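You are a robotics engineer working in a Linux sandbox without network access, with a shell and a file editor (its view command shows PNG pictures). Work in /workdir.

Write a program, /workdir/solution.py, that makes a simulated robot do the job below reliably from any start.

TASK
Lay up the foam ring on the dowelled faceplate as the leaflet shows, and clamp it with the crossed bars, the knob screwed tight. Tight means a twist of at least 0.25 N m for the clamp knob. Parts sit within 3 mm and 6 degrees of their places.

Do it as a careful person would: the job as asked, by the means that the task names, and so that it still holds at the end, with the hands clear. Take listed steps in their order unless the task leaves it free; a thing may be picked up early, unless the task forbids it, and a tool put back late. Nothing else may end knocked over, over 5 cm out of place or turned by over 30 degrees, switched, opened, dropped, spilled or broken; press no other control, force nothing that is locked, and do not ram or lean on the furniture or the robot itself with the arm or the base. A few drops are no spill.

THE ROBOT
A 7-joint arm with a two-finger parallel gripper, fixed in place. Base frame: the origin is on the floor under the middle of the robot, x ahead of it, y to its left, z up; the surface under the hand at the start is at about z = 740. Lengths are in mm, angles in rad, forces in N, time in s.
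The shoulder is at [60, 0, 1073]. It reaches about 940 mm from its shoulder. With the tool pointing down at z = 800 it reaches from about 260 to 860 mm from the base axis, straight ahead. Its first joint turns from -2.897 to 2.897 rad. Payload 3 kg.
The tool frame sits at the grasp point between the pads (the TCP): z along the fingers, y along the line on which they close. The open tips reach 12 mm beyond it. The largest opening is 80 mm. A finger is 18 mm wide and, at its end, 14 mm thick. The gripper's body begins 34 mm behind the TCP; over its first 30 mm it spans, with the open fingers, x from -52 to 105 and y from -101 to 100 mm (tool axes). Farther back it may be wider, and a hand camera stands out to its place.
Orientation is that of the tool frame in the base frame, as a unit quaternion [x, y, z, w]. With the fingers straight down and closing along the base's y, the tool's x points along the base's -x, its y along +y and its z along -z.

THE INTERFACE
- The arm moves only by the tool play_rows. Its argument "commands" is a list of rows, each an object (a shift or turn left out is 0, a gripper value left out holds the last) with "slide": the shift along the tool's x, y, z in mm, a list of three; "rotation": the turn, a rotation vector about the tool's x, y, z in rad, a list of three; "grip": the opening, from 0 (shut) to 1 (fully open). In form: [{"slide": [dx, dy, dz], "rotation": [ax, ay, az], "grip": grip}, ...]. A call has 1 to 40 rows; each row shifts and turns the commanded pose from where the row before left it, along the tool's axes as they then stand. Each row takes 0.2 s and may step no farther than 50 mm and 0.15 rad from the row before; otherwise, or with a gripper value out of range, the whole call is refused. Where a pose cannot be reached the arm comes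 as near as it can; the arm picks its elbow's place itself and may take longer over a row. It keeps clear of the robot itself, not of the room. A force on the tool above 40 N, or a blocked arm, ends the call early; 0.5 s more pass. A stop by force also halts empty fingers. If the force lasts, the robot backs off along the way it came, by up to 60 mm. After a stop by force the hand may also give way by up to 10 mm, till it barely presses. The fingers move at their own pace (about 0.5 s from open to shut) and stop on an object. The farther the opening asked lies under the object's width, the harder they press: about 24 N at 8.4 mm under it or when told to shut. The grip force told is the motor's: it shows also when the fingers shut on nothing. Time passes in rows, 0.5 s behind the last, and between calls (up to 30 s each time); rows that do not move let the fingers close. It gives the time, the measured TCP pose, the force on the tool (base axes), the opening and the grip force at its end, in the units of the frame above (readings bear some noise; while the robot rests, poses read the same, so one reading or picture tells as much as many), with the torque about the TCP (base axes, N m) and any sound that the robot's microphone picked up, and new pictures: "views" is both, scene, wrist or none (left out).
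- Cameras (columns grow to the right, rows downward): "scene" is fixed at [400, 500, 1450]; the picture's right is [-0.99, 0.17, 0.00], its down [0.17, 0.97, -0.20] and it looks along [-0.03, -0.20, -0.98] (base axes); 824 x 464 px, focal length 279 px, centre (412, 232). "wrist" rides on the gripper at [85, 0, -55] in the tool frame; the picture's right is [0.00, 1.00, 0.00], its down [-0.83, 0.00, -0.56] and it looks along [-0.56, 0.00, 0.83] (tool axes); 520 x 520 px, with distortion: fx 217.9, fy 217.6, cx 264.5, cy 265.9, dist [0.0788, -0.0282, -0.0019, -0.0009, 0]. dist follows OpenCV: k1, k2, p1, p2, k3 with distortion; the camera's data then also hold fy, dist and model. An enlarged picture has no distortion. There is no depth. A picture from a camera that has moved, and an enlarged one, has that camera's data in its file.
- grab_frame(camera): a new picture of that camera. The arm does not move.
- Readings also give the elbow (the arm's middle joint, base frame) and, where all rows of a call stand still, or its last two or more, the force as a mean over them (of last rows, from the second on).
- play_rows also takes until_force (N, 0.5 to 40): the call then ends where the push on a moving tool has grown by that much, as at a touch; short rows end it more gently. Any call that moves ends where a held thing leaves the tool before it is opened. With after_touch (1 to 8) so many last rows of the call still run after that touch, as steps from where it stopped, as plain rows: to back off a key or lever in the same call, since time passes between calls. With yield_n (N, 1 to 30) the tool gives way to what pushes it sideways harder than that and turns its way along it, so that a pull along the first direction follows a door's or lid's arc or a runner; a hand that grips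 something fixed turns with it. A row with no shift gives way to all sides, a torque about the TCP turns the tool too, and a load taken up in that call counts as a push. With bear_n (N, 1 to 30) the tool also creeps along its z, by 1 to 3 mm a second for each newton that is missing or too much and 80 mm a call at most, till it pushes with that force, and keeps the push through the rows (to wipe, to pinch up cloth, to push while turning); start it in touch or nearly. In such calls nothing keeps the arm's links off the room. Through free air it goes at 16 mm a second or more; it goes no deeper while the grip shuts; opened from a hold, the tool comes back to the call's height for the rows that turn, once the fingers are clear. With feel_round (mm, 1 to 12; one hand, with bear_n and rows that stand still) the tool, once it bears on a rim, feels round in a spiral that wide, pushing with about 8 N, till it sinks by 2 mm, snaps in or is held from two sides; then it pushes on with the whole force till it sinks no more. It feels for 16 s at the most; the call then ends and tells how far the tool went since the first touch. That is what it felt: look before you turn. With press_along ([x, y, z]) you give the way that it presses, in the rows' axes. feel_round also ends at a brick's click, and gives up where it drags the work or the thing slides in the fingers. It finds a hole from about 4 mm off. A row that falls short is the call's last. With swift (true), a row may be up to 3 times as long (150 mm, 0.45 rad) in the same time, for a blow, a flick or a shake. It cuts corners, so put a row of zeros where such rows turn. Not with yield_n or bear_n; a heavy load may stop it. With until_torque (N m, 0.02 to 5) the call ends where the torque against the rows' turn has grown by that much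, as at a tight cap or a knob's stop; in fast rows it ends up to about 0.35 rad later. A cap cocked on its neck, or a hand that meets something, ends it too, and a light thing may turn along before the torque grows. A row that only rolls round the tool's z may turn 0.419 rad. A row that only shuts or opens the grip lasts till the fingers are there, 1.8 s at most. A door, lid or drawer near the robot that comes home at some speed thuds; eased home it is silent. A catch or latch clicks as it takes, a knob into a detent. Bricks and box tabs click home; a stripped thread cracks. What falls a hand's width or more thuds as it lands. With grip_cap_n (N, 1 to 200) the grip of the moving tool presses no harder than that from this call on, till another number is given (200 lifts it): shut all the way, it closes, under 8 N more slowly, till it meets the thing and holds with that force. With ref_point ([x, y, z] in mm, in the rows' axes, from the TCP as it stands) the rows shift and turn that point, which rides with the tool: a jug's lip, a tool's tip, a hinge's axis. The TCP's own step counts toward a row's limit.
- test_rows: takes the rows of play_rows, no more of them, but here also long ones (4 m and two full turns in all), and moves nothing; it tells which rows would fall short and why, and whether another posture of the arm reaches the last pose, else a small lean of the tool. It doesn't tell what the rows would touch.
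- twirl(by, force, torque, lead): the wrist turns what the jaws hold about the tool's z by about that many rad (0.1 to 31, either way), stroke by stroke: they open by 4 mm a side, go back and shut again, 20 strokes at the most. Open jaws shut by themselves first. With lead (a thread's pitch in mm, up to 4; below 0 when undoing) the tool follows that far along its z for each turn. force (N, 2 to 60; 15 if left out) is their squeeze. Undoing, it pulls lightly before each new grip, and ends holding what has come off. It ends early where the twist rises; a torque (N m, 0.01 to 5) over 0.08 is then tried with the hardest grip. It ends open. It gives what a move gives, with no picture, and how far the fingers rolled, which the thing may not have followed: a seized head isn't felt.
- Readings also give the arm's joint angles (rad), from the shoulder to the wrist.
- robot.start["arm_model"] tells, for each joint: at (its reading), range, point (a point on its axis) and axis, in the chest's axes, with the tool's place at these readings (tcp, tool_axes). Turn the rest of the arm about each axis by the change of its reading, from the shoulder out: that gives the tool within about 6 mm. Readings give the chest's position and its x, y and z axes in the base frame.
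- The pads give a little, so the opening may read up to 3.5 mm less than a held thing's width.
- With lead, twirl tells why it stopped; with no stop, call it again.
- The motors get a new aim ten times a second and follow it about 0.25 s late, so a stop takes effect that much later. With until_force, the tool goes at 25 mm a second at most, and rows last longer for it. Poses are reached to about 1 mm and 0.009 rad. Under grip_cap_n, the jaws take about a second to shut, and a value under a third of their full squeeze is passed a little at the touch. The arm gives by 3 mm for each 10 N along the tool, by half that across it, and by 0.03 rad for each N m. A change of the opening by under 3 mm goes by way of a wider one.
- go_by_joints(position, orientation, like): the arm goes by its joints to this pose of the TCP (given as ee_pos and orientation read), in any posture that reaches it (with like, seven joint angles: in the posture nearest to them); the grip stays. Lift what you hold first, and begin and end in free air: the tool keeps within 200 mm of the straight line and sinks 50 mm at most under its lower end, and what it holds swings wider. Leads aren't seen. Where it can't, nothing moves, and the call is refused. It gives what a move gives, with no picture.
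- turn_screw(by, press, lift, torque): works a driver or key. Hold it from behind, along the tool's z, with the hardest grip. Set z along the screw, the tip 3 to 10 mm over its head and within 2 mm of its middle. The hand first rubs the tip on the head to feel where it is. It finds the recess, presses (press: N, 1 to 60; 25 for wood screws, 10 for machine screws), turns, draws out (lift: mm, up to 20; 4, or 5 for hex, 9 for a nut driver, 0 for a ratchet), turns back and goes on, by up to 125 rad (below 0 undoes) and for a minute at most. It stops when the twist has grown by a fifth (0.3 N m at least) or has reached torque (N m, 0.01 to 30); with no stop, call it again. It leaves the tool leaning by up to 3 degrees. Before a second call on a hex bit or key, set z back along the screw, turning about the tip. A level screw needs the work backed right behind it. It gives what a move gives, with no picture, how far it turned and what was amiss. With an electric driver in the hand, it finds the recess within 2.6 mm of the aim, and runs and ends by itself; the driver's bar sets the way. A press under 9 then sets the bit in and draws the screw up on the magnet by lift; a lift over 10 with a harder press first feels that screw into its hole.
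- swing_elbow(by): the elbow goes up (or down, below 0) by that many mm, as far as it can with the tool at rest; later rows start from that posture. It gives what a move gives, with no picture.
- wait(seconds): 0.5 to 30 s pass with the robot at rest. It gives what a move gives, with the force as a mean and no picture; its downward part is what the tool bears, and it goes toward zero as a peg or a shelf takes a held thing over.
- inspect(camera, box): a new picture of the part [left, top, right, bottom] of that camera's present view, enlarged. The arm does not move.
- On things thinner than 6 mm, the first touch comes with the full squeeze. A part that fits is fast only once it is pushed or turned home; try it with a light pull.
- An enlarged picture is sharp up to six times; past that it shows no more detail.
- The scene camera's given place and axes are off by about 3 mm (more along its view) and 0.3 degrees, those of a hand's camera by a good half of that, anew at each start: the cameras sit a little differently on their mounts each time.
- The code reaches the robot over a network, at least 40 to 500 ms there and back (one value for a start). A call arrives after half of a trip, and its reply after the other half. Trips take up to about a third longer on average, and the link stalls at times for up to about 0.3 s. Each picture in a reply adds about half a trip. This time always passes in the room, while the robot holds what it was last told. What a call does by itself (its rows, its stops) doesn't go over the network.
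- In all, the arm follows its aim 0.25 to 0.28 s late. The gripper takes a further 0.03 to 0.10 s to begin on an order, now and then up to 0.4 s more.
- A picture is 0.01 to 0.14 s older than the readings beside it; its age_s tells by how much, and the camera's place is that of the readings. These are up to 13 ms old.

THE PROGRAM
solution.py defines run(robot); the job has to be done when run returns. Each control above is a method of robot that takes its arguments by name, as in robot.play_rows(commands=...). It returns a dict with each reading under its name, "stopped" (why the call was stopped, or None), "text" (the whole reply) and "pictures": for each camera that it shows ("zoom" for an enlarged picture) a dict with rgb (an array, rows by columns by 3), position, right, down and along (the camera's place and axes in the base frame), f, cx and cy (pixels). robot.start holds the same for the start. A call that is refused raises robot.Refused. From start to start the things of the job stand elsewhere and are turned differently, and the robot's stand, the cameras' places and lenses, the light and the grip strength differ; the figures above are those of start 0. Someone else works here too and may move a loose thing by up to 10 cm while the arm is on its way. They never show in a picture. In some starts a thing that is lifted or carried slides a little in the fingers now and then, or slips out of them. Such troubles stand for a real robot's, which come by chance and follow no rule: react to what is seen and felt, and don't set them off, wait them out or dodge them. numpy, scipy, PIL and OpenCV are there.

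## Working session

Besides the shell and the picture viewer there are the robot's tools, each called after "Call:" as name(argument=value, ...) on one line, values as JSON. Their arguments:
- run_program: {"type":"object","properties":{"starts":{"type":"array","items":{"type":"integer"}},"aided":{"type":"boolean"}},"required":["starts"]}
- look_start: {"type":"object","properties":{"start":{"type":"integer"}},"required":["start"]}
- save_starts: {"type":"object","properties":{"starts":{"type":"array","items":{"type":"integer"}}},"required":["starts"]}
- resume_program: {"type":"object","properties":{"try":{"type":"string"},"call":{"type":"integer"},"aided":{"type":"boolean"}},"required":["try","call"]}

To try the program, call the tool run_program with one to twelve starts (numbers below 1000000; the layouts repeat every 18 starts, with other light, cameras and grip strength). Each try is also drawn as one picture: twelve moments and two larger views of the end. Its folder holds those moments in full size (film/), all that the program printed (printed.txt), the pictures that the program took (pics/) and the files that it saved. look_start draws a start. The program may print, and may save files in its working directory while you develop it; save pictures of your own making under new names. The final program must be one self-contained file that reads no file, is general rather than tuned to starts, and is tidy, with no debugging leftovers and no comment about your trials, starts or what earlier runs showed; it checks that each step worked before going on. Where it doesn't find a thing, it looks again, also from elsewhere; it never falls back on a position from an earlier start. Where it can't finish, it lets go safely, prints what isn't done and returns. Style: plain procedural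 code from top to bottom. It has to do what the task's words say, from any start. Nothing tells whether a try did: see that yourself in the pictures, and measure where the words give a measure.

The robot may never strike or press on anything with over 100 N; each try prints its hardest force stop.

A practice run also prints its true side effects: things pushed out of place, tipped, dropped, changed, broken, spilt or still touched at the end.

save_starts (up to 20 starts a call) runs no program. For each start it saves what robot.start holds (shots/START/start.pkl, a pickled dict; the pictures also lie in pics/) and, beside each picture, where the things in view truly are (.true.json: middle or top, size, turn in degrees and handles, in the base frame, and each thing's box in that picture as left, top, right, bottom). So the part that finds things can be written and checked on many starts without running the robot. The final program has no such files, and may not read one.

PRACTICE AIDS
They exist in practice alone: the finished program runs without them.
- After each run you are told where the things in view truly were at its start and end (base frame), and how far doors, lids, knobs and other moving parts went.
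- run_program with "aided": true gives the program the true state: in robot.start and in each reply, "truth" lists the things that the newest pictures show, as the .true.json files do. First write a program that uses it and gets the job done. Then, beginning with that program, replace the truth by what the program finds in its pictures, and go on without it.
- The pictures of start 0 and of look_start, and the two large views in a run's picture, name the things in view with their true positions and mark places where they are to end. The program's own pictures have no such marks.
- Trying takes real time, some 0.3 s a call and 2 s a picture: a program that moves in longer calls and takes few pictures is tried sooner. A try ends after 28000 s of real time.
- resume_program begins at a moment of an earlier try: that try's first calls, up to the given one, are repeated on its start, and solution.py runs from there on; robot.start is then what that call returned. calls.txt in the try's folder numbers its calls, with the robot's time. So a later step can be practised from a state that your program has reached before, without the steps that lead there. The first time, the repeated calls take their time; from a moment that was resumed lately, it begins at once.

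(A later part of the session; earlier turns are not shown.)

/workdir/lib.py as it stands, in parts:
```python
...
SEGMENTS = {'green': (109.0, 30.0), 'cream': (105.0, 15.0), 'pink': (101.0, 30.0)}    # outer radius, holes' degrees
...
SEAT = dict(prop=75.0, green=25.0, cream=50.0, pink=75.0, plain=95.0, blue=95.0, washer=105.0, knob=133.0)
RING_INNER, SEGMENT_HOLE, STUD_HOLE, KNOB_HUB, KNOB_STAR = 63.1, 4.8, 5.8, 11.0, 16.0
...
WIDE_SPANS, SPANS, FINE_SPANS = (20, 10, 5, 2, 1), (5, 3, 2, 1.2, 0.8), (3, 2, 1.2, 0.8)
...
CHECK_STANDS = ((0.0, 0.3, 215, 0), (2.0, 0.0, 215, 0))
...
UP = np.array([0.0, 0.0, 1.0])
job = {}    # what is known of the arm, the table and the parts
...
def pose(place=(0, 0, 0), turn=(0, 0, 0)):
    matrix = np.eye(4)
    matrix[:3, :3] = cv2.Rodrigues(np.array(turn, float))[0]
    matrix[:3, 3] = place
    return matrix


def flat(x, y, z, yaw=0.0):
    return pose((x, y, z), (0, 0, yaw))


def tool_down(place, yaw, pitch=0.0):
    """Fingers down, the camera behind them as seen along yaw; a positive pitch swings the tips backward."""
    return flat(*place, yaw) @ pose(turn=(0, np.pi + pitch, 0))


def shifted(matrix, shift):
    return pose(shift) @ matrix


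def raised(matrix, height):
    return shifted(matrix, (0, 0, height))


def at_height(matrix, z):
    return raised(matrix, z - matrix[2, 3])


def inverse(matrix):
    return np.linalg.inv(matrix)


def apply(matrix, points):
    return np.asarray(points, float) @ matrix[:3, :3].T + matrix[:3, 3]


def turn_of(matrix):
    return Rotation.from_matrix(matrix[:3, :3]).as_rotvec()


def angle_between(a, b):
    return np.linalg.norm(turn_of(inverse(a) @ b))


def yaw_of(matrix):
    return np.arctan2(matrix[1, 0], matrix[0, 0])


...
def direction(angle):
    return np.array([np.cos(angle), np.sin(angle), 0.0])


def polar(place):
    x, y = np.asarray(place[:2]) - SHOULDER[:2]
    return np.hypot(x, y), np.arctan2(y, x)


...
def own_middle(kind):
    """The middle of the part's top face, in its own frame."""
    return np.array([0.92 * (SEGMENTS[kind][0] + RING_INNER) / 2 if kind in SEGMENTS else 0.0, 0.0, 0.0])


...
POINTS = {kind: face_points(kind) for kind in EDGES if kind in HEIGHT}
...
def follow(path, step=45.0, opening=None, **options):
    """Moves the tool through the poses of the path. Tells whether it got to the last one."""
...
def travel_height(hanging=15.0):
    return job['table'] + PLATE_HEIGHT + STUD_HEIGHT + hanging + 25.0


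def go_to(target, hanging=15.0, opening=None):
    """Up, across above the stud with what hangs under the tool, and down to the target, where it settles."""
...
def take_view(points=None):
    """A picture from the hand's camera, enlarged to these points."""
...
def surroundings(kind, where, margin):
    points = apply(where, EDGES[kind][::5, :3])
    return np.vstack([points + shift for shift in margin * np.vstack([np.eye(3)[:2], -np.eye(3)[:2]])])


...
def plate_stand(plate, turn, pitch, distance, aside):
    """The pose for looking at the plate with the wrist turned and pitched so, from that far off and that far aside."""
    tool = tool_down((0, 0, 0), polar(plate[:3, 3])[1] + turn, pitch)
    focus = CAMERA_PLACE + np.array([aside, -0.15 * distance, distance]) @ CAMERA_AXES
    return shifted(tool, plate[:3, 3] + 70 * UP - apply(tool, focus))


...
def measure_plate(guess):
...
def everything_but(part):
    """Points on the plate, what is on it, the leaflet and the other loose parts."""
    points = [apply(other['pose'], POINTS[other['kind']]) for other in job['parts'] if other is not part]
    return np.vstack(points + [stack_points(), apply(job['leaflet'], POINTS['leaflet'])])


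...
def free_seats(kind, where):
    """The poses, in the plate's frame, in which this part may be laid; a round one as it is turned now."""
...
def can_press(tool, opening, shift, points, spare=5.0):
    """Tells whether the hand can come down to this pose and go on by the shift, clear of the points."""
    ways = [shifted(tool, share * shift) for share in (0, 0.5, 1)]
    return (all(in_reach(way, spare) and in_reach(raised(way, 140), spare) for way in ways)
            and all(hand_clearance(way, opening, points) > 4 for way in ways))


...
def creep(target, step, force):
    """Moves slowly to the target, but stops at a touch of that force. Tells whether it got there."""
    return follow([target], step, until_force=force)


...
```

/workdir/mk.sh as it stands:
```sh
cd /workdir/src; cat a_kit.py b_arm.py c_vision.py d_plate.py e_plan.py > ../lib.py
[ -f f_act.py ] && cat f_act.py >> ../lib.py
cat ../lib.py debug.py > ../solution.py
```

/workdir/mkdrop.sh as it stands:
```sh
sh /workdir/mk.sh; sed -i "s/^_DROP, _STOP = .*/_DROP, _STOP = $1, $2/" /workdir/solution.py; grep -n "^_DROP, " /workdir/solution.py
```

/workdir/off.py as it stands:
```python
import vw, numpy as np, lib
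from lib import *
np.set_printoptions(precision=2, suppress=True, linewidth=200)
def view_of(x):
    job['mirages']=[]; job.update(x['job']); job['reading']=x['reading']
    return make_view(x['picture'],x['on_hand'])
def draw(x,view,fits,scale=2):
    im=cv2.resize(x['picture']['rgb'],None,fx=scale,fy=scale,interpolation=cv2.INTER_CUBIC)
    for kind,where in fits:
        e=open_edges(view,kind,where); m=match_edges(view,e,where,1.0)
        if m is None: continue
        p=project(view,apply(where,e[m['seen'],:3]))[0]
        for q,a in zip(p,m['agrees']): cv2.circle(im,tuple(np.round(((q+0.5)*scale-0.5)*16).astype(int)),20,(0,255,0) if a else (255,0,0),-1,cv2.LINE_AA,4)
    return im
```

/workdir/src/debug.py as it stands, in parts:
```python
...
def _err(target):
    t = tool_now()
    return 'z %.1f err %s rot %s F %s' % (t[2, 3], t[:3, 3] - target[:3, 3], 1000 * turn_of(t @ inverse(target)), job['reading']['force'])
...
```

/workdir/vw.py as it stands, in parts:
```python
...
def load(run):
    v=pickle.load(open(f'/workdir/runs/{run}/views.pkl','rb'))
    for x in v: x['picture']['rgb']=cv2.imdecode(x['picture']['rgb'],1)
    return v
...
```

View /workdir/runs/039_start133/film.png

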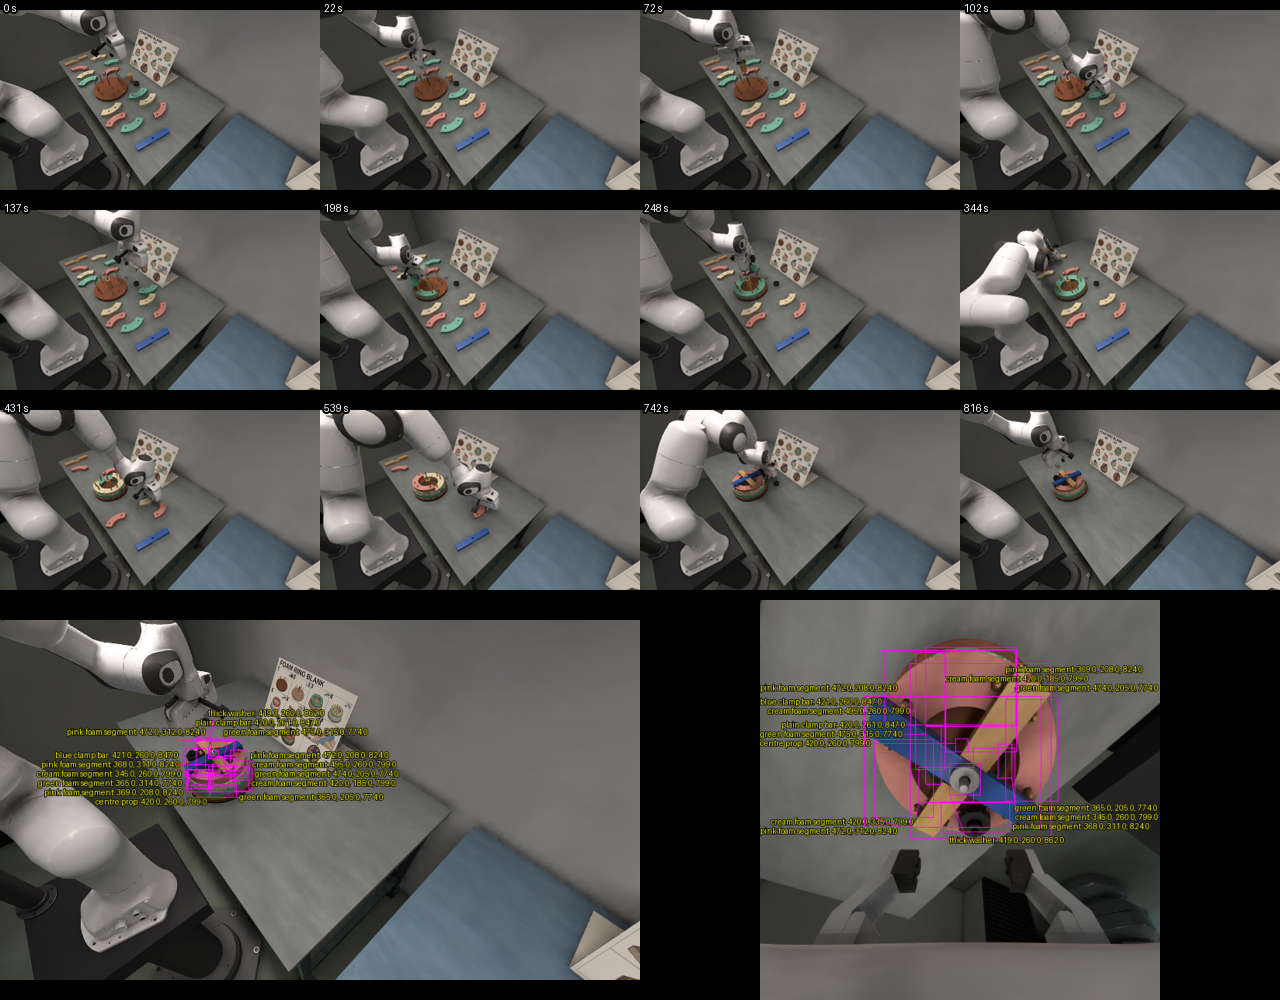

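```bash
cd /workdir; python3 - <<'EOF'
import cv2,numpy as np,json
ims=[cv2.resize(cv2.imread(f'runs/039_start133/pics/{n}_zoom.png'),(500,500)) for n in (485,490,493,503)]
cv2.imwrite('pics/v.png',np.hstack(ims))
for n in (485,490,493,503): print(open(f'runs/039_start133/pics/{n}_zoom.json').read()[:400].replace('\n',''))
EOF
ls runs/039_start133; grep -h -B9 -m1 twirl runs/038*/log.txt | grep -E "fit_held|creep False|twirl" | cut -c1-200
```

```text
{"position": [624.9, 95.3, 857.9], "right": [-0.9001, -0.4356, 0.0036], "down": [-0.359, 0.7466, 0.5599], "along": [-0.2465, 0.5028, -0.8285], "f": 639.8, "cx": 271.0, "cy": 209.3, "age_s": 0.054}
{"position": [616.0, 91.6, 816.4], "right": [-0.9446, -0.3281, -0.003], "down": [-0.2725, 0.7794, 0.564], "along": [-0.1827, 0.5337, -0.8257], "f": 214.9, "cx": 264.6, "cy": 264.6, "age_s": 0.024}
{"position": [385.6, 181.6, 987.3], "right": [-0.9034, 0.429, -0.0008], "down": [0.3539, 0.7463, 0.5637], "along": [0.2424, 0.5089, -0.826], "f": 214.9, "cx": 264.6, "cy": 264.6, "age_s": 0.026}
{"position": [463.2, 193.7, 1022.5], "right": [-0.8279, -0.5604, -0.0256], "down": [-0.474, 0.6742, 0.5663], "along": [-0.3001, 0.481, -0.8238], "f": 739.0, "cx": 266.2, "cy": 349.9, "age_s": 0.039}
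calls.txt
film
film.png
pics
printed.txt
solution.py
 455  720.0 creep False z 899.6 err [0.4  0.06 4.16] rot [ 0. -0.  0.] F [1.3, -0.8, -0.1]
 456  720.0 twirl {'by': 25, 'force': 15, 'torque': 0.45, 'lead': 1.5} {'stopped': None, 'ee_pos': [501.9, 304.3, 896.0], 'force': [0.0, -0.3, 0.0], 'ft_torque': [0.0, 0.02, 0.0], 'opening': 64.2, 'fi
 391  595.9   fit fit_held knob met 0.87 [-0.23  0.55 -0.19] [ 0.48  0.15 -0.01] at [429.62 375.09 938.55]
 397  603.7 creep False z 902.1 err [0.1  0.06 7.6 ] rot [-0.01 -0.01 -1.65] F [0.0, 1.4, -1.1]
 398  603.7 twirl {'by': 25, 'force': 15, 'torque': 0.45, 'lead': 1.5} {'stopped': None, 'ee_pos': [431.4, 374.6, 897.7], 'force': [0.3, 0.0, -0.6], 'ft_torque': [-0.01, -0.02, -0.03], 'opening': 66.7
 398  681.6   fit fit_held knob met 0.97 [ 0.56 -0.29 -0.13] [0.27 0.01 0.01] at [ 482.07 -111.97  936.58]
 404  690.4 creep False z 897.6 err [ 0.44 -0.2   4.54] rot [1.97 0.37 0.01] F [-0.5, 0.1, -1.0]
 405  690.4 twirl {'by': 25, 'force': 15, 'torque': 0.45, 'lead': 1.5} {'stopped': None, 'ee_pos': [480.8, -113.4, 894.4], 'force': [-0.3, -0.4, -0.1], 'ft_torque': [0.02, 0.02, -0.03], 'opening': 65.
 386  581.9 creep False z 899.1 err [0.22 0.07 4.69] rot [ 4.   -0.32 -1.97] F [-0.3, 0.8, 0.4]
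 387  581.9 twirl {'by': 25, 'force': 15, 'torque': 0.45, 'lead': 1.5} {'stopped': None, 'ee_pos': [310.4, -419.8, 894.6], 'force': [0.0, 0.0, 0.1], 'ft_torque': [0.03, 0.0, 0.03], 'opening': 65.4, 'f
 443  726.5   fit fit_held knob met 0.95 [-0.72  0.01 -0.03] [ 0.08  0.17 -0.  ] at [361.05 375.2  937.71]
 449  734.4 creep False z 904.2 err [-0.08 -0.48  9.66] rot [-0.    0.   -1.37] F [0.3, 0.3, -0.4]
 450  734.4 twirl {'by': 25, 'force': 15, 'torque': 0.45, 'lead': 1.5} {'stopped': None, 'ee_pos': [360.7, 374.6, 899.8], 'force': [-0.7, 0.0, 1.0], 'ft_torque': [0.02, 0.01, 0.0], 'opening': 64.1, 'f
 419  663.4   fit fit_held knob met 0.91 [-0.68 -0.15 -0.32] [ 0.07  0.14 -0.  ] at [421.84 261.64 936.7 ]
 425  672.1 creep False z 897.8 err [-0.03  0.34  4.69] rot [-0.  0. -0.] F [0.1, -0.3, 0.0]
 426  672.1 twirl {'by': 25, 'force': 15, 'torque': 0.45, 'lead': 1.5} {'stopped': None, 'ee_pos': [419.8, 259.9, 893.5], 'force': [0.3, 0.2, 0.0], 'ft_torque': [-0.02, -0.01, 0.01], 'opening': 65.4, 
 521  917.9   fit fit_held knob met 0.94 [ 1.86 -0.36 -0.31] [-0.34  0.93  0.01] at [419.9  262.95 938.45]
 528  926.6 creep False z 901.7 err [ 0.5  -0.16  8.06] rot [-1.31 -1.51 -0.  ] F [-1.3, 1.4, -1.3]
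 529  926.6 twirl {'by': 25, 'force': 15, 'torque': 0.45, 'lead': 1.5} {'stopped': None, 'ee_pos': [419.6, 261.2, 899.5], 'force': [-0.5, 0.8, 0.2], 'ft_torque': [-0.02, 0.0, -0.04], 'opening': 65.3, 
 469 1048.0   fit fit_held knob met 0.97 [0.93 0.19 0.19] [ 0.84  0.62 -0.01] at [550.25 -41.57 937.9 ]
 475 1058.5 creep False z 898.8 err [ 0.18 -0.03  5.  ] rot [ 0.  0. -0.] F [-0.2, -0.4, 0.9]
 476 1058.5 twirl {'by': 25, 'force': 15, 'torque': 0.45, 'lead': 1.5} {'stopped': None, 'ee_pos': [551.3, -43.0, 894.4], 'force': [0.1, 0.3, 0.3], 'ft_torque': [0.02, -0.01, 0.0], 'opening': 66.3, 'f
 407  691.0 creep False z 906.6 err [-0.46 -1.46 11.53] rot [ 0.09  2.83 -0.01] F [-0.2, -0.3, -0.3]
 410  693.9   fit fit_held knob met 0.93 [ 0.7   0.12 -0.48] [-0.05 -0.13  0.  ] at [433.04 306.18 938.71]
 415  703.0 creep False z 899.5 err [-0.25  0.4   3.14] rot [0. 0. 0.] F [1.2, 0.8, 0.4]
 416  703.0 twirl {'by': 25, 'force': 15, 'torque': 0.45, 'lead': 1.5} {'stopped': None, 'ee_pos': [431.3, 304.1, 894.4], 'force': [-0.3, -0.3, 0.6], 'ft_torque': [-0.02, 0.02, -0.01], 'opening': 66.7
```

View /workdir/pics/v.png

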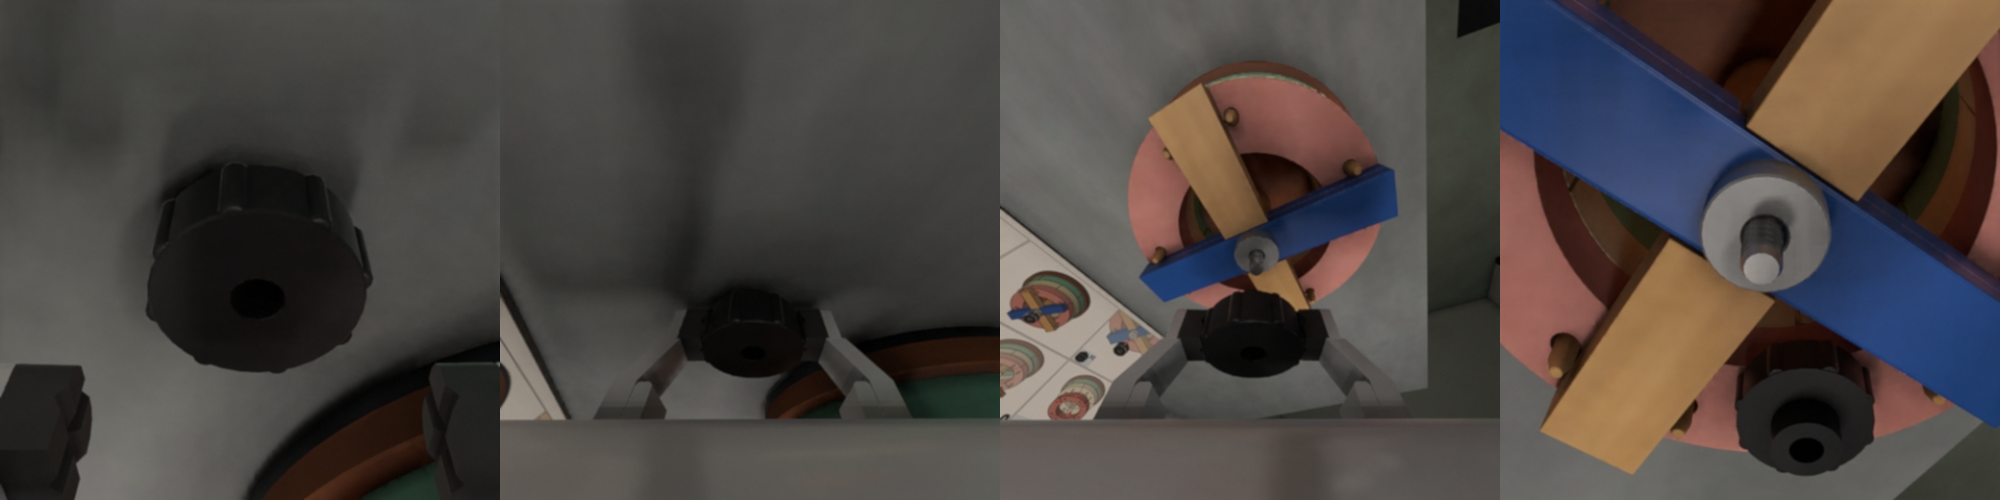

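```bash
cd /workdir; cat > solution.py <<'EOF'
def run(robot):
    print(robot.start['text'][:700])
    robot.inspect(camera='wrist', box=[150, 230, 380, 460])
    r = robot.twirl(by=25, force=15, torque=0.45, lead=1.5)
    print(r['text'])
    robot.inspect(camera='wrist', box=[0, 0, 520, 520])
    raise SystemExit
EOF
```

```text
(no output)
```

Call:
resume_program(try="039_start133", call=450)

```text
start 133: the program ran to its end; ended at 758 s after 3 calls; force stops 0; side effects: none; picture: runs/040_start133/film.png
truly, at the start (base frame, mm): green foam segment middle [326.0, 443.0, 752.0], turned 3.0 degrees; green foam segment middle [592.0, 545.0, 752.0], turned -16.0 degrees; green foam segment middle [363.0, -106.0, 752.0], turned 174.0 degrees; green foam segment middle [536.0, 78.0, 752.0], turned 173.0 degrees; cream foam segment middle [343.0, 530.0, 752.0], turned -1.0 degrees; cream foam segment middle [533.0, 694.0, 752.0], turned -10.0 degrees; cream foam segment middle [329.0, 77.0, 752.0], turned 180.0 degrees; cream foam segment middle [553.0, -12.0, 752.0], turned -177.0 degrees; pink foam segment middle [335.0, 643.0, 752.0], turned -30.0 degrees; pink foam segment middle [519.0, 440.0, 752.0], turned -7.0 degrees; pink foam segment middle [310.0, -9.0, 752.0], turned 2.0 degrees; pink foam segment middle [560.0, -134.0, 752.0], turned -160.0 degrees; centre prop middle [578.0, 233.0, 777.0], turned 5.0 degrees; plain clamp bar middle [360.0, 793.0, 750.0], turned -174.0 degrees; blue clamp bar middle [400.0, -248.0, 750.0], turned -10.0 degrees; thick washer middle [575.0, 299.0, 745.0], turned 86.0 degrees
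truly, at the end (base frame, mm): green foam segment middle [366.0, 315.0, 774.0], turned 45.0 degrees; green foam segment middle [592.0, 545.0, 752.0], turned -16.0 degrees; green foam segment middle [363.0, -106.0, 752.0], turned 174.0 degrees; green foam segment middle [582.0, 72.0, 752.0], turned 156.0 degrees; cream foam segment middle [343.0, 530.0, 752.0], turned -1.0 degrees; cream foam segment middle [533.0, 694.0, 752.0], turned -10.0 degrees; cream foam segment middle [329.0, 77.0, 752.0], turned 180.0 degrees; cream foam segment middle [553.0, -13.0, 752.0], turned -178.0 degrees; pink foam segment middle [335.0, 643.0, 752.0], turned -30.0 degrees; pink foam segment middle [519.0, 440.0, 752.0], turned -7.0 degrees; pink foam segment middle [389.0, 257.0, 801.0], turned 117.0 degrees; pink foam segment middle [560.0, -134.0, 752.0], turned -160.0 degrees; centre prop middle [420.0, 261.0, 799.0], turned 49.0 degrees; plain clamp bar middle [361.0, 791.0, 750.0], turned -174.0 degrees; blue clamp bar middle [400.0, -248.0, 750.0], turned -10.0 degrees; thick washer middle [575.0, 299.0, 745.0], turned 86.0 degrees
t: 755.5
ee_pos: [-110.7, 477.5, 1163.0]
orientation: [0.061, 0.982, -0.122, 0.133]
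force: [-0.2, 0.8, 0.2]
ft_torque: [-0.01, 0.02, -0.03]
opening: 0.2
grip_force: 27.9
joint angles: [0.091, -0.215, 1.766, 1.726, 0.037, 1.695, 1.95]
elbow: [-31.5, 75.0, 1378.1]
joints allow a turn about the tool's z of: [0.0, -5.585]
chest position: [0.1, -0.0, 1073.1]
chest axes: [[1.0, 0.0, 0.0], [0.0, 1.0, 0.0], [0.0, 0.0, 1.0]]
t: 757.8
ee_pos: [-110.6, 477.5, 1163.0]
orientation: [0.061, 0.982, -0.122, 0.133]
force: [-0.8, -0.3, 0.1]
mean force: [0.11, -0.02, 0.04]
ft_torque: [-0.01, -0.01, -0.03]
opening: 0.2
grip_force: 27.7
joint angles: [0.091, -0.215, 1.766, 1.726, 0.037, 1.696, 1.95]
elbow: [-31.5, 75.0, 1378.1]
chest position: [0.1, -0.0, 1073.1]
chest axes: [[1.0, 0.0, 0.0], [0.0, 1.0, 0.0], [0.0, 0.0, 1.0]]
fingers rolled: 0.0
strokes: 0
stopped: the jaws are shut, and hold nothing
```

```bash
cd /workdir; cp final_v1.py solution.py; grep inspect runs/039_start126/calls.txt | awk '{printf "%s ", $1}'; echo; ls runs/039_start126/pics | grep png | tr '\n' ' ' | tail -c 420; echo; sed -n 135,185p runs/039_start126/calls.txt | sed 's/ s play_rows//' | tr '\n' ';'; cat mkset.py; cat h1.py
```

```text
3 5 7 9 11 13 15 17 19 21 23 28 31 42 45 50 53 66 69 74 77 86 89 94 97 109 112 117 120 129 132 137 140 149 152 157 160 169 172 174 186 189 191 203 206 208 220 223 225 237 240 242 254 257 259 271 274 276 
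png 136_zoom.png 141_zoom.png 145_zoom.png 154_zoom.png 158_zoom.png 163_zoom.png 167_zoom.png 177_zoom.png 180_zoom.png 186_zoom.png 189_zoom.png 199_zoom.png 202_zoom.png 204_zoom.png 218_zoom.png 222_zoom.png 224_zoom.png 238_zoom.png 241_zoom.png 243_zoom.png 257_zoom.png 260_zoom.png 262_zoom.png 276_zoom.png 279_zoom.png 281_zoom.png 294_zoom.png 298_zoom.png 300_zoom.png 313_zoom.png 316_zoom.png 318_zoom.png 
135 231.1;136 232.6;137 232.6 s inspect;138 234.2;139 238.7;140 238.8 s inspect;141 240.1;142 241.1;143 241.9;144 243.7;145 245.7;146 246.7;147 247.7;148 248.8;149 248.9 s inspect;150 250.1;151 254.8;152 254.9 s inspect;153 256.8;154 258.8;155 259.9;156 261.4;157 261.5 s inspect;158 263.0;159 269.7;160 269.8 s inspect;161 271.1;162 272.1;163 272.9;164 275.0;165 277.2;166 278.1;167 279.1;168 280.3;169 280.4 s inspect;170 281.3;171 284.1;172 284.1 s inspect;173 289.3;174 289.4 s inspect;175 292.9;176 296.1;177 301.6;178 305.2;179 306.6;180 307.4;181 311.6;182 314.7;183 317.2;184 320.7;185 322.1;import sys,pickle,os,re
os.system('sh /workdir/mk.sh')
from off import *
run=sys.argv[1]; nth=int(sys.argv[2]) if len(sys.argv)>2 else 0
V=vw.load(run); seen=[]; last=None
for l in open(f'runs/{run}/log.txt').read().split('\n'):
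    m=re.search(r'VIEW (\d+)',l)
    if m: last=int(m.group(1))
    if 'NOT SEATED' in l:
        x=V[last]; n=len(x['job']['placed'])
        if n not in [s[0] for s in seen]: seen.append((n,last,int(l.split()[0])))
n,last,call=seen[nth]; x=V[last]; v=view_of(x); kind=STEPS[n]
best=max(((max(fit_shape(v,kind,raised(job['plate']@seat,z),(1,1,3,0.04,0.04,0.02),FINE_SPANS)[1] for z in range(0,40,4)),seat) for seat in free_seats(kind,np.eye(4))),key=lambda f:f[0])[1]
s=open('solution.py').read()+'''
def look_round():
    state, kind, seat = _pickle.loads(%r)
    job.update(state)
    job.setdefault('mirages', []); job.setdefault('carried', None)
    print('seated before', seen_on_seat(kind, seat), 'settled', settle(kind, seat))
    return False
_follow3 = follow
def follow(path, *a, **k):
    if len(path) == 3 and a == (1.5,):
        _follow3(path[:1], *a); _say('pressed', _err(path[0]), job['reading']['ft_torque'])
        _follow3(path[1:2], *a); _say('dragged', _err(path[1]), job['reading']['ft_torque'])
        return _follow3(path[2:], *a)
    return _follow3(path, *a, **k)
'''%pickle.dumps((x['job'],kind,best))
open('solution.py','w').write(s); print('resume',run,'at call',call,kind)
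import sys
from off import *
import off
V=vw.load(sys.argv[1]); kind=sys.argv[2]
for i in map(int,sys.argv[3:]):
    x=V[i]; v=view_of(x)
    seats=free_seats(kind,np.eye(4))
    out=[]
    for seat in seats:
        base=job['plate']@seat
        fits=[fit_shape(v,kind,raised(base,z),(1,1,3,0.04,0.04,0.02),FINE_SPANS) for z in range(0,60,4)]
        w,m=max(fits,key=lambda f:f[1])
        d=inverse(base@pose(own_middle(kind)))@w@pose(own_middle(kind))
        out.append('%.2f %s %s'%(m,d[:3,3].round(1),np.degrees(turn_of(d)).round(1)))
    print(i,out)
```

```bash
cd /workdir; python3 - <<'EOF'
import cv2,numpy as np,json
ims=[cv2.resize(cv2.imread(f'runs/039_start126/pics/{n}_zoom.png')[60:400,90:430],(520,520),interpolation=cv2.INTER_CUBIC) for n in (177,199,202,204,313,318)]
cv2.imwrite('pics/v.png',np.vstack([np.hstack(ims[:3]),np.hstack(ims[3:])]))
EOF
sed -n 175,210p runs/039_start126/calls.txt | sed 's/ s play_rows//' | tr '\n' ';'
```

```text
175 292.9;176 296.1;177 301.6;178 305.2;179 306.6;180 307.4;181 311.6;182 314.7;183 317.2;184 320.7;185 322.1;186 322.2 s inspect;187 323.1;188 328.9;189 329.0 s inspect;190 333.9;191 334.0 s inspect;192 337.6;193 340.8;194 346.4;195 349.9;196 351.3;197 352.1;198 356.3;199 359.5;200 361.8;201 365.4;202 366.8;203 366.9 s inspect;204 367.8;205 373.6;206 373.7 s inspect;207 378.6;208 378.7 s inspect;209 382.2;210 385.4;
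```

View /workdir/pics/v.png

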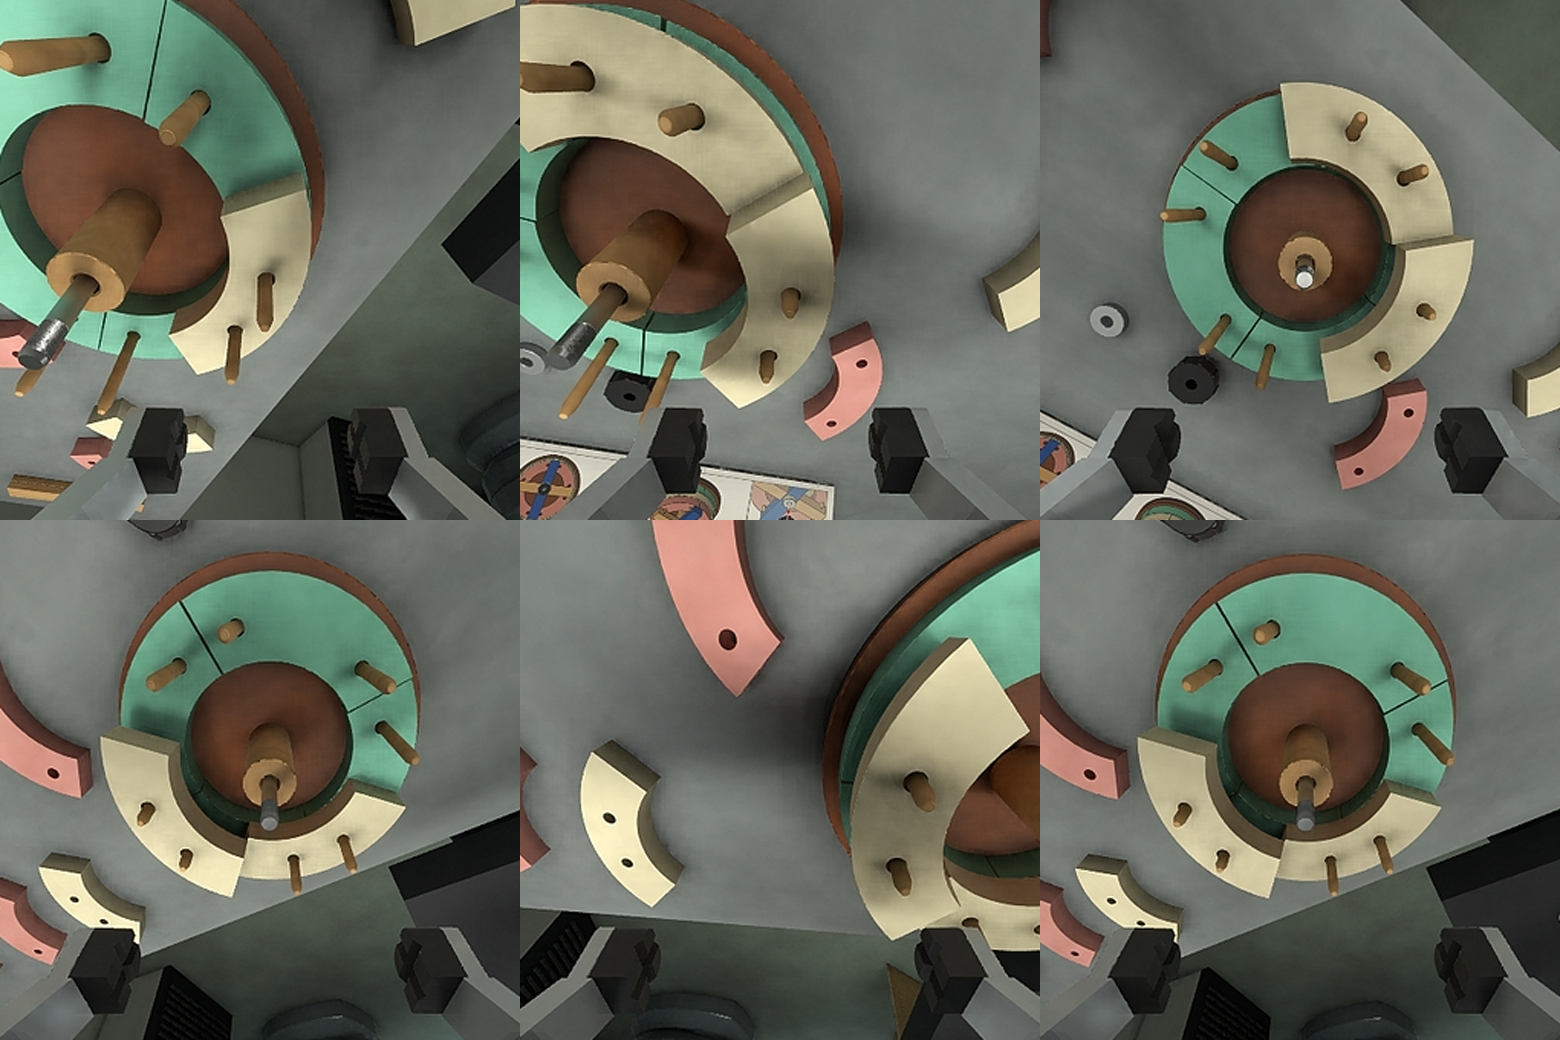

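```bash
cd /workdir; cat h3.py; python3 - <<'EOF'
from lib import *
np.set_printoptions(precision=1,suppress=True)
for side in (1,-1):
    tip = tool_down(78 * direction(0), 0 + side * np.pi / 2)
    tool = tip @ pose(turn=(side * 0.3, 0, 0)) @ pose((0, -side * 54, -12))
    print(side, tool[:3,3], tool[:3,2], apply(tool,[(0,54,12),(0,40,12),(0,-40,12),(0,-54,12)]))
EOF
```

```text
import pickle,sys,time,numpy as np
from lib import *
L=pickle.load(open('layouts.pkl','rb'))
def old(kind,seat,side,hung):
    where=job['plate']@seat
    angles = (0.52 * side, 0.6 * side, 0.0) if kind == 'cream' else (0.0,)
    spots = apply(where, [(SEGMENTS[kind][0] - 12) * direction(angle) for angle in angles])
    points = np.vstack([stack_points()] + [apply(raised(job['plate'] @ hung, 25), POINTS[kind])])
    return plan_press(spots, yaw_of(where), 0 * UP, points[points[:, 2] > where[2, 3] + 5])
def test(f):
  tot=bad=0
  for i,(plate,parts) in enumerate(L):
    job.update(table=740.,plate=plate,leaflet=plate@flat(285,0,-21),placed=[('prop',flat(0,0,75))],parts=[])
    out=[]
    for kind in SEGMENTS:
        seats=free_seats(kind,np.eye(4)); base=list(job['placed'])
        for hung in seats:
            job['placed']=base+[(kind,s) for s in seats if s is not hung]
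            for s in seats:
                if s is not hung and angle_between(s,hung)<2:
                    t=f(kind,s,np.sign(yaw_of(inverse(s)@hung)),hung); tot+=1
                    if t is None:
                        bad+=1; out.append('%s@%d'%(kind[0],np.degrees((yaw_of(plate@s)-polar(plate[:3,3])[1]+np.pi)%(2*np.pi)-np.pi)))
        job['placed']=base+[(kind,s) for s in seats]
    print(i,'r %.0f'%polar(plate[:3,3])[0],out)
  print(bad,tot)
if __name__=='__main__': test(old)
1 [126.   -0.   27.4] [ 0.3  0.  -1. ] [[ 78.    0.    0. ]
 [ 91.4  -0.    4.1]
 [167.8  -0.   27.8]
 [181.2  -0.   31.9]]
-1 [126.    0.   27.4] [ 0.3 -0.  -1. ] [[181.2   0.   31.9]
 [167.8   0.   27.8]
 [ 91.4   0.    4.1]
 [ 78.    0.    0. ]]
```

```bash
cd /workdir; cat > h7.py <<'EOF'
import pickle,sys,time,numpy as np,collections
from lib import *
L=pickle.load(open('layouts.pkl','rb'))
def hook_poses(where, angles, points):
    tilts = sorted(itertools.product((0.0, 0.25, -0.25, 0.42, -0.42), repeat=2), key=lambda tilt: np.hypot(*tilt))
    for (roll, pitch), angle, turn, side in itertools.product(tilts, angles, np.arange(12) * np.pi / 6, (1, -1)):
        tip = where @ tool_down((RING_INNER - 15) * direction(angle) - 9 * UP, angle + turn, pitch)
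        tool = tip @ pose(turn=(roll, 0, 0)) @ pose((0, side * 47, -12))
        if can_press(tool, 80.0, 0 * UP, points):
            yield tool, (roll, pitch, angle, round(np.degrees(turn)), side)
def test(layouts):
  C=collections.Counter()
  for i in layouts:
    plate,parts=L[i]
    job.update(table=740.,plate=plate,leaflet=plate@flat(285,0,-21),placed=[('prop',flat(0,0,75))],parts=[])
    out=[]; t0=time.time()
    for kind in SEGMENTS:
        seats=free_seats(kind,np.eye(4)); base=list(job['placed'])
        for hung in seats:
            job['placed']=base+[(kind,s) for s in seats if s is not hung]
            pts=np.vstack([everything_but(None), apply(raised(plate@hung,22),POINTS[kind])])
            pts=pts[(pts[:,2]>plate[2,3]+SEAT[kind]-45)]
            r=next(hook_poses(raised(plate@hung,22),(0,0.3,-0.3),pts),None); C[kind,'hung',r is not None]+=1; out.append((kind[0],r and r[1]))
            for s in seats:
                if s is not hung and angle_between(s,hung)<2:
                    sd=np.sign(yaw_of(inverse(s)@hung))
                    r=next(hook_poses(plate@s,(0.3*sd,0,0.45*sd),pts),None); C[kind,'nb',r is not None]+=1
        job['placed']=base+[(kind,s) for s in seats]
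    print(i,'r %.0f'%polar(plate[:3,3])[0],out,round(time.time()-t0),flush=True)
  print(sorted(C.items()))
test(map(int,sys.argv[1:]))
EOF
timeout 560 python3 h7.py 0 16 6
```

```text
0 r 443 [('g', (0.25, 0.0, 0, 30, -1)), ('g', (0.25, 0.0, 0, 30, -1)), ('g', (0.25, 0.0, 0, 150, -1)), ('g', (0.25, 0.0, 0, 30, -1)), ('c', (0.0, 0.0, 0, 0, 1)), ('c', (0.0, 0.0, 0, 0, 1)), ('c', (0.0, 0.0, 0, 0, 1)), ('c', (0.0, 0.0, 0, 180, 1)), ('p', (0.0, 0.0, 0, 0, 1)), ('p', (0.0, 0.0, 0, 0, 1)), ('p', (0.0, 0.0, 0, 0, -1)), ('p', (0.0, 0.0, 0, 0, 1))] 84
16 r 488 [('g', (0.25, 0.0, 0, 30, -1)), ('g', (0.25, 0.0, 0, 30, -1)), ('g', (0.25, 0.0, 0, 150, -1)), ('g', (0.25, 0.0, 0, 30, -1)), ('c', (0.0, 0.0, 0, 0, 1)), ('c', (0.0, 0.0, 0, 0, 1)), ('c', (0.0, 0.0, 0, 0, 1)), ('c', (0.0, 0.0, 0, 180, 1)), ('p', (0.0, 0.0, 0, 0, 1)), ('p', (0.0, 0.0, 0, 0, 1)), ('p', (0.0, 0.0, 0, 0, -1)), ('p', (0.0, 0.0, 0, 0, 1))] 71
6 r 407 [('g', (0.25, 0.0, 0, 30, -1)), ('g', (0.25, 0.0, 0, 30, -1)), ('g', (0.25, 0.0, 0, 150, -1)), ('g', (0.25, 0.0, 0, 30, -1)), ('c', (0.0, 0.0, 0, 0, 1)), ('c', (0.0, 0.0, 0, 0, 1)), ('c', (0.0, 0.0, 0, 0, 1)), ('c', (0.0, 0.0, 0, 180, 1)), ('p', (0.0, 0.0, 0, 0, 1)), ('p', (0.0, 0.0, 0, 0, 1)), ('p', (0.0, 0.0, 0, 60, 1)), ('p', (0.0, 0.0, 0, 0, 1))] 64
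[(('cream', 'hung', True), 12), (('cream', 'nb', True), 24), (('green', 'hung', True), 12), (('green', 'nb', False), 24), (('pink', 'hung', True), 12), (('pink', 'nb', True), 24)]
```

```bash
cd /workdir; cat > hook_126.py <<'EOF'

def hook_poses(where, angles, points):
    tilts = sorted(itertools.product((0.0, 0.25, -0.25), repeat=2), key=lambda tilt: np.hypot(*tilt))
    for (roll, pitch), angle, turn, side in itertools.product(tilts, angles, np.arange(12) * np.pi / 6, (1, -1)):
        tip = where @ tool_down((RING_INNER - 15) * direction(angle) - 9 * UP, angle + turn, pitch)
        tool = tip @ pose(turn=(roll, 0, 0)) @ pose((0, side * 47, -12))
        if can_press(tool, 80.0, 0 * UP, points):
            yield tool
def hung_fit(kind, seat):
    go_to(plate_stand(job['plate'], *CHECK_STANDS[0]), opening=80)
    view = take_view(surroundings('plate', job['plate'], 20))
    out = []
    for s, hs in [(seat, np.arange(0, 30, 4.0))] + [(o, [0]) for n, o in job['placed'] if n == kind]:
        view['solids'] = [(k, job['plate'] @ o) for k, o in job['placed'] if o is not s]
        base = job['plate'] @ s
        w, m = max([_fit_shape(view, kind, raised(base, z), (1, 1, 3, 0.05, 0.05, 0.02), FINE_SPANS) for z in hs], key=lambda f: f[1])
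        d = inverse(base @ pose(own_middle(kind))) @ w @ pose(own_middle(kind))
        out.append('%.2f %s %s' % (m, d[:3, 3], np.degrees(turn_of(d))))
    print('POSE', out, 'plate', _fit_shape(view, 'plate', job['plate'], (3, 3, 0, 0, 0, 0.03), FINE_SPANS)[0][:3, 3])
def hook(where, angles, aside, points):
    for tool in hook_poses(where, angles, points):
        if go_to(at_height(tool, max(travel_height(0), tool[2, 3])), opening=80):
            a = creep(raised(tool, 20), 4.0, 4) and creep(tool, 2.0, 4)
            b = a and creep(shifted(tool, 12 * direction(yaw_of(where) + aside)), 0.6, 3)
            print('hook', a, b, _err(tool))
            follow([tool] * 2, 3.0)
            follow([at_height(tool, travel_height(0))] * 3)
            return
    print('no hook')
def look_round():
    print(job['reading']['t'], job['reading']['ee_pos'])
    print('plate', measure_plate(flat(420, 260, 761)), job['plate'][:3, 3], yaw_of(job['plate']))
    job['plate'] = min((job['plate'] @ flat(0, 0, 0, q * np.pi / 2) for q in range(4)), key=lambda p: abs(yaw_of(p)))
    job['leaflet'] = job['plate'] @ flat(275, 0, -21)
    job['placed'] = [('prop', flat(0, 0, 75))] + [('green', s) for s in free_seats('green', np.eye(4))] + [('cream', flat(0, 0, 50, np.pi))]
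    kind, seat = 'cream', flat(0, 0, 50, np.pi / 2)
    hung_fit(kind, seat)
    points = np.vstack([everything_but(None), apply(raised(job['plate'] @ seat, 22), POINTS[kind])])
    EXPERIMENT
    return False
EOF
sh mkdrop.sh "[]" 99; sed 's/    EXPERIMENT/    hook(raised(job["plate"] @ seat, 22), (0.0,), 0.0, points); hung_fit(kind, seat)/' hook_126.py >> solution.py
```

```text
1867:_DROP, _STOP = [], 99
```

Call:
resume_program(try="039_start126", call=174)

```text
start 126: the program crashed; ended at 296 s after 2 calls; force stops 0; side effects: none; picture: runs/041_start126/film.png
truly, at the start (base frame, mm): green foam segment middle [352.0, 443.0, 752.0], turned 0.0 degrees; green foam segment middle [553.0, 540.0, 752.0], turned -1.0 degrees; green foam segment middle [310.0, -194.0, 752.0], turned 85.0 degrees; green foam segment middle [538.0, 75.0, 752.0], turned -179.0 degrees; cream foam segment middle [350.0, 530.0, 752.0], turned 2.0 degrees; cream foam segment middle [559.0, 643.0, 752.0], turned -13.0 degrees; cream foam segment middle [361.0, 90.0, 752.0], turned 179.0 degrees; cream foam segment middle [535.0, -10.0, 752.0], turned 179.0 degrees; pink foam segment middle [367.0, 639.0, 752.0], turned -17.0 degrees; pink foam segment middle [530.0, 436.0, 752.0], turned 3.0 degrees; pink foam segment middle [369.0, -9.0, 752.0], turned 176.0 degrees; pink foam segment middle [449.0, -88.0, 752.0], turned 178.0 degrees; centre prop middle [673.0, 355.0, 777.0], turned -169.0 degrees; plain clamp bar middle [414.0, 787.0, 750.0], turned -176.0 degrees; blue clamp bar middle [573.0, -245.0, 750.0], turned -82.0 degrees; thick washer middle [584.0, 148.0, 745.0], turned -115.0 degrees
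truly, at the end (base frame, mm): green foam segment middle [365.0, 206.0, 774.0], turned 135.0 degrees; green foam segment middle [475.0, 206.0, 774.0], turned -135.0 degrees; green foam segment middle [475.0, 314.0, 774.0], turned -45.0 degrees; green foam segment middle [365.0, 315.0, 774.0], turned 45.0 degrees; cream foam segment middle [350.0, 530.0, 752.0], turned 2.0 degrees; cream foam segment middle [345.0, 260.0, 799.0], turned 90.0 degrees; cream foam segment middle [420.0, 335.0, 799.0], turned 0.0 degrees; cream foam segment middle [535.0, -10.0, 752.0], turned 179.0 degrees; pink foam segment middle [367.0, 639.0, 752.0], turned -17.0 degrees; pink foam segment middle [530.0, 436.0, 752.0], turned 3.0 degrees; pink foam segment middle [369.0, -9.0, 752.0], turned 176.0 degrees; pink foam segment middle [449.0, -88.0, 752.0], turned 178.0 degrees; centre prop middle [420.0, 260.0, 799.0], turned -78.0 degrees; plain clamp bar middle [414.0, 787.0, 750.0], turned -176.0 degrees; blue clamp bar middle [573.0, -245.0, 750.0], turned -82.0 degrees; thick washer middle [584.0, 148.0, 745.0], turned -115.0 degrees
290.8 [427.1, 256.6, 973.0]
cpu 0 views 1 placed 0
Traceback (most recent call last):
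  File "solution.py", line 1913, in run
    _run(_Robot(robot))
    ~~~~^^^^^^^^^^^^^^^
  File "solution.py", line 1779, in run
    if look_round():
       ~~~~~~~~~~^^
  File "solution.py", line 1967, in look_round
    print('plate', measure_plate(flat(420, 260, 761)), job['plate'][:3, 3], yaw_of(job['plate']))
                                                       ~~~^^^^^^^^^
KeyError: 'plate'
```

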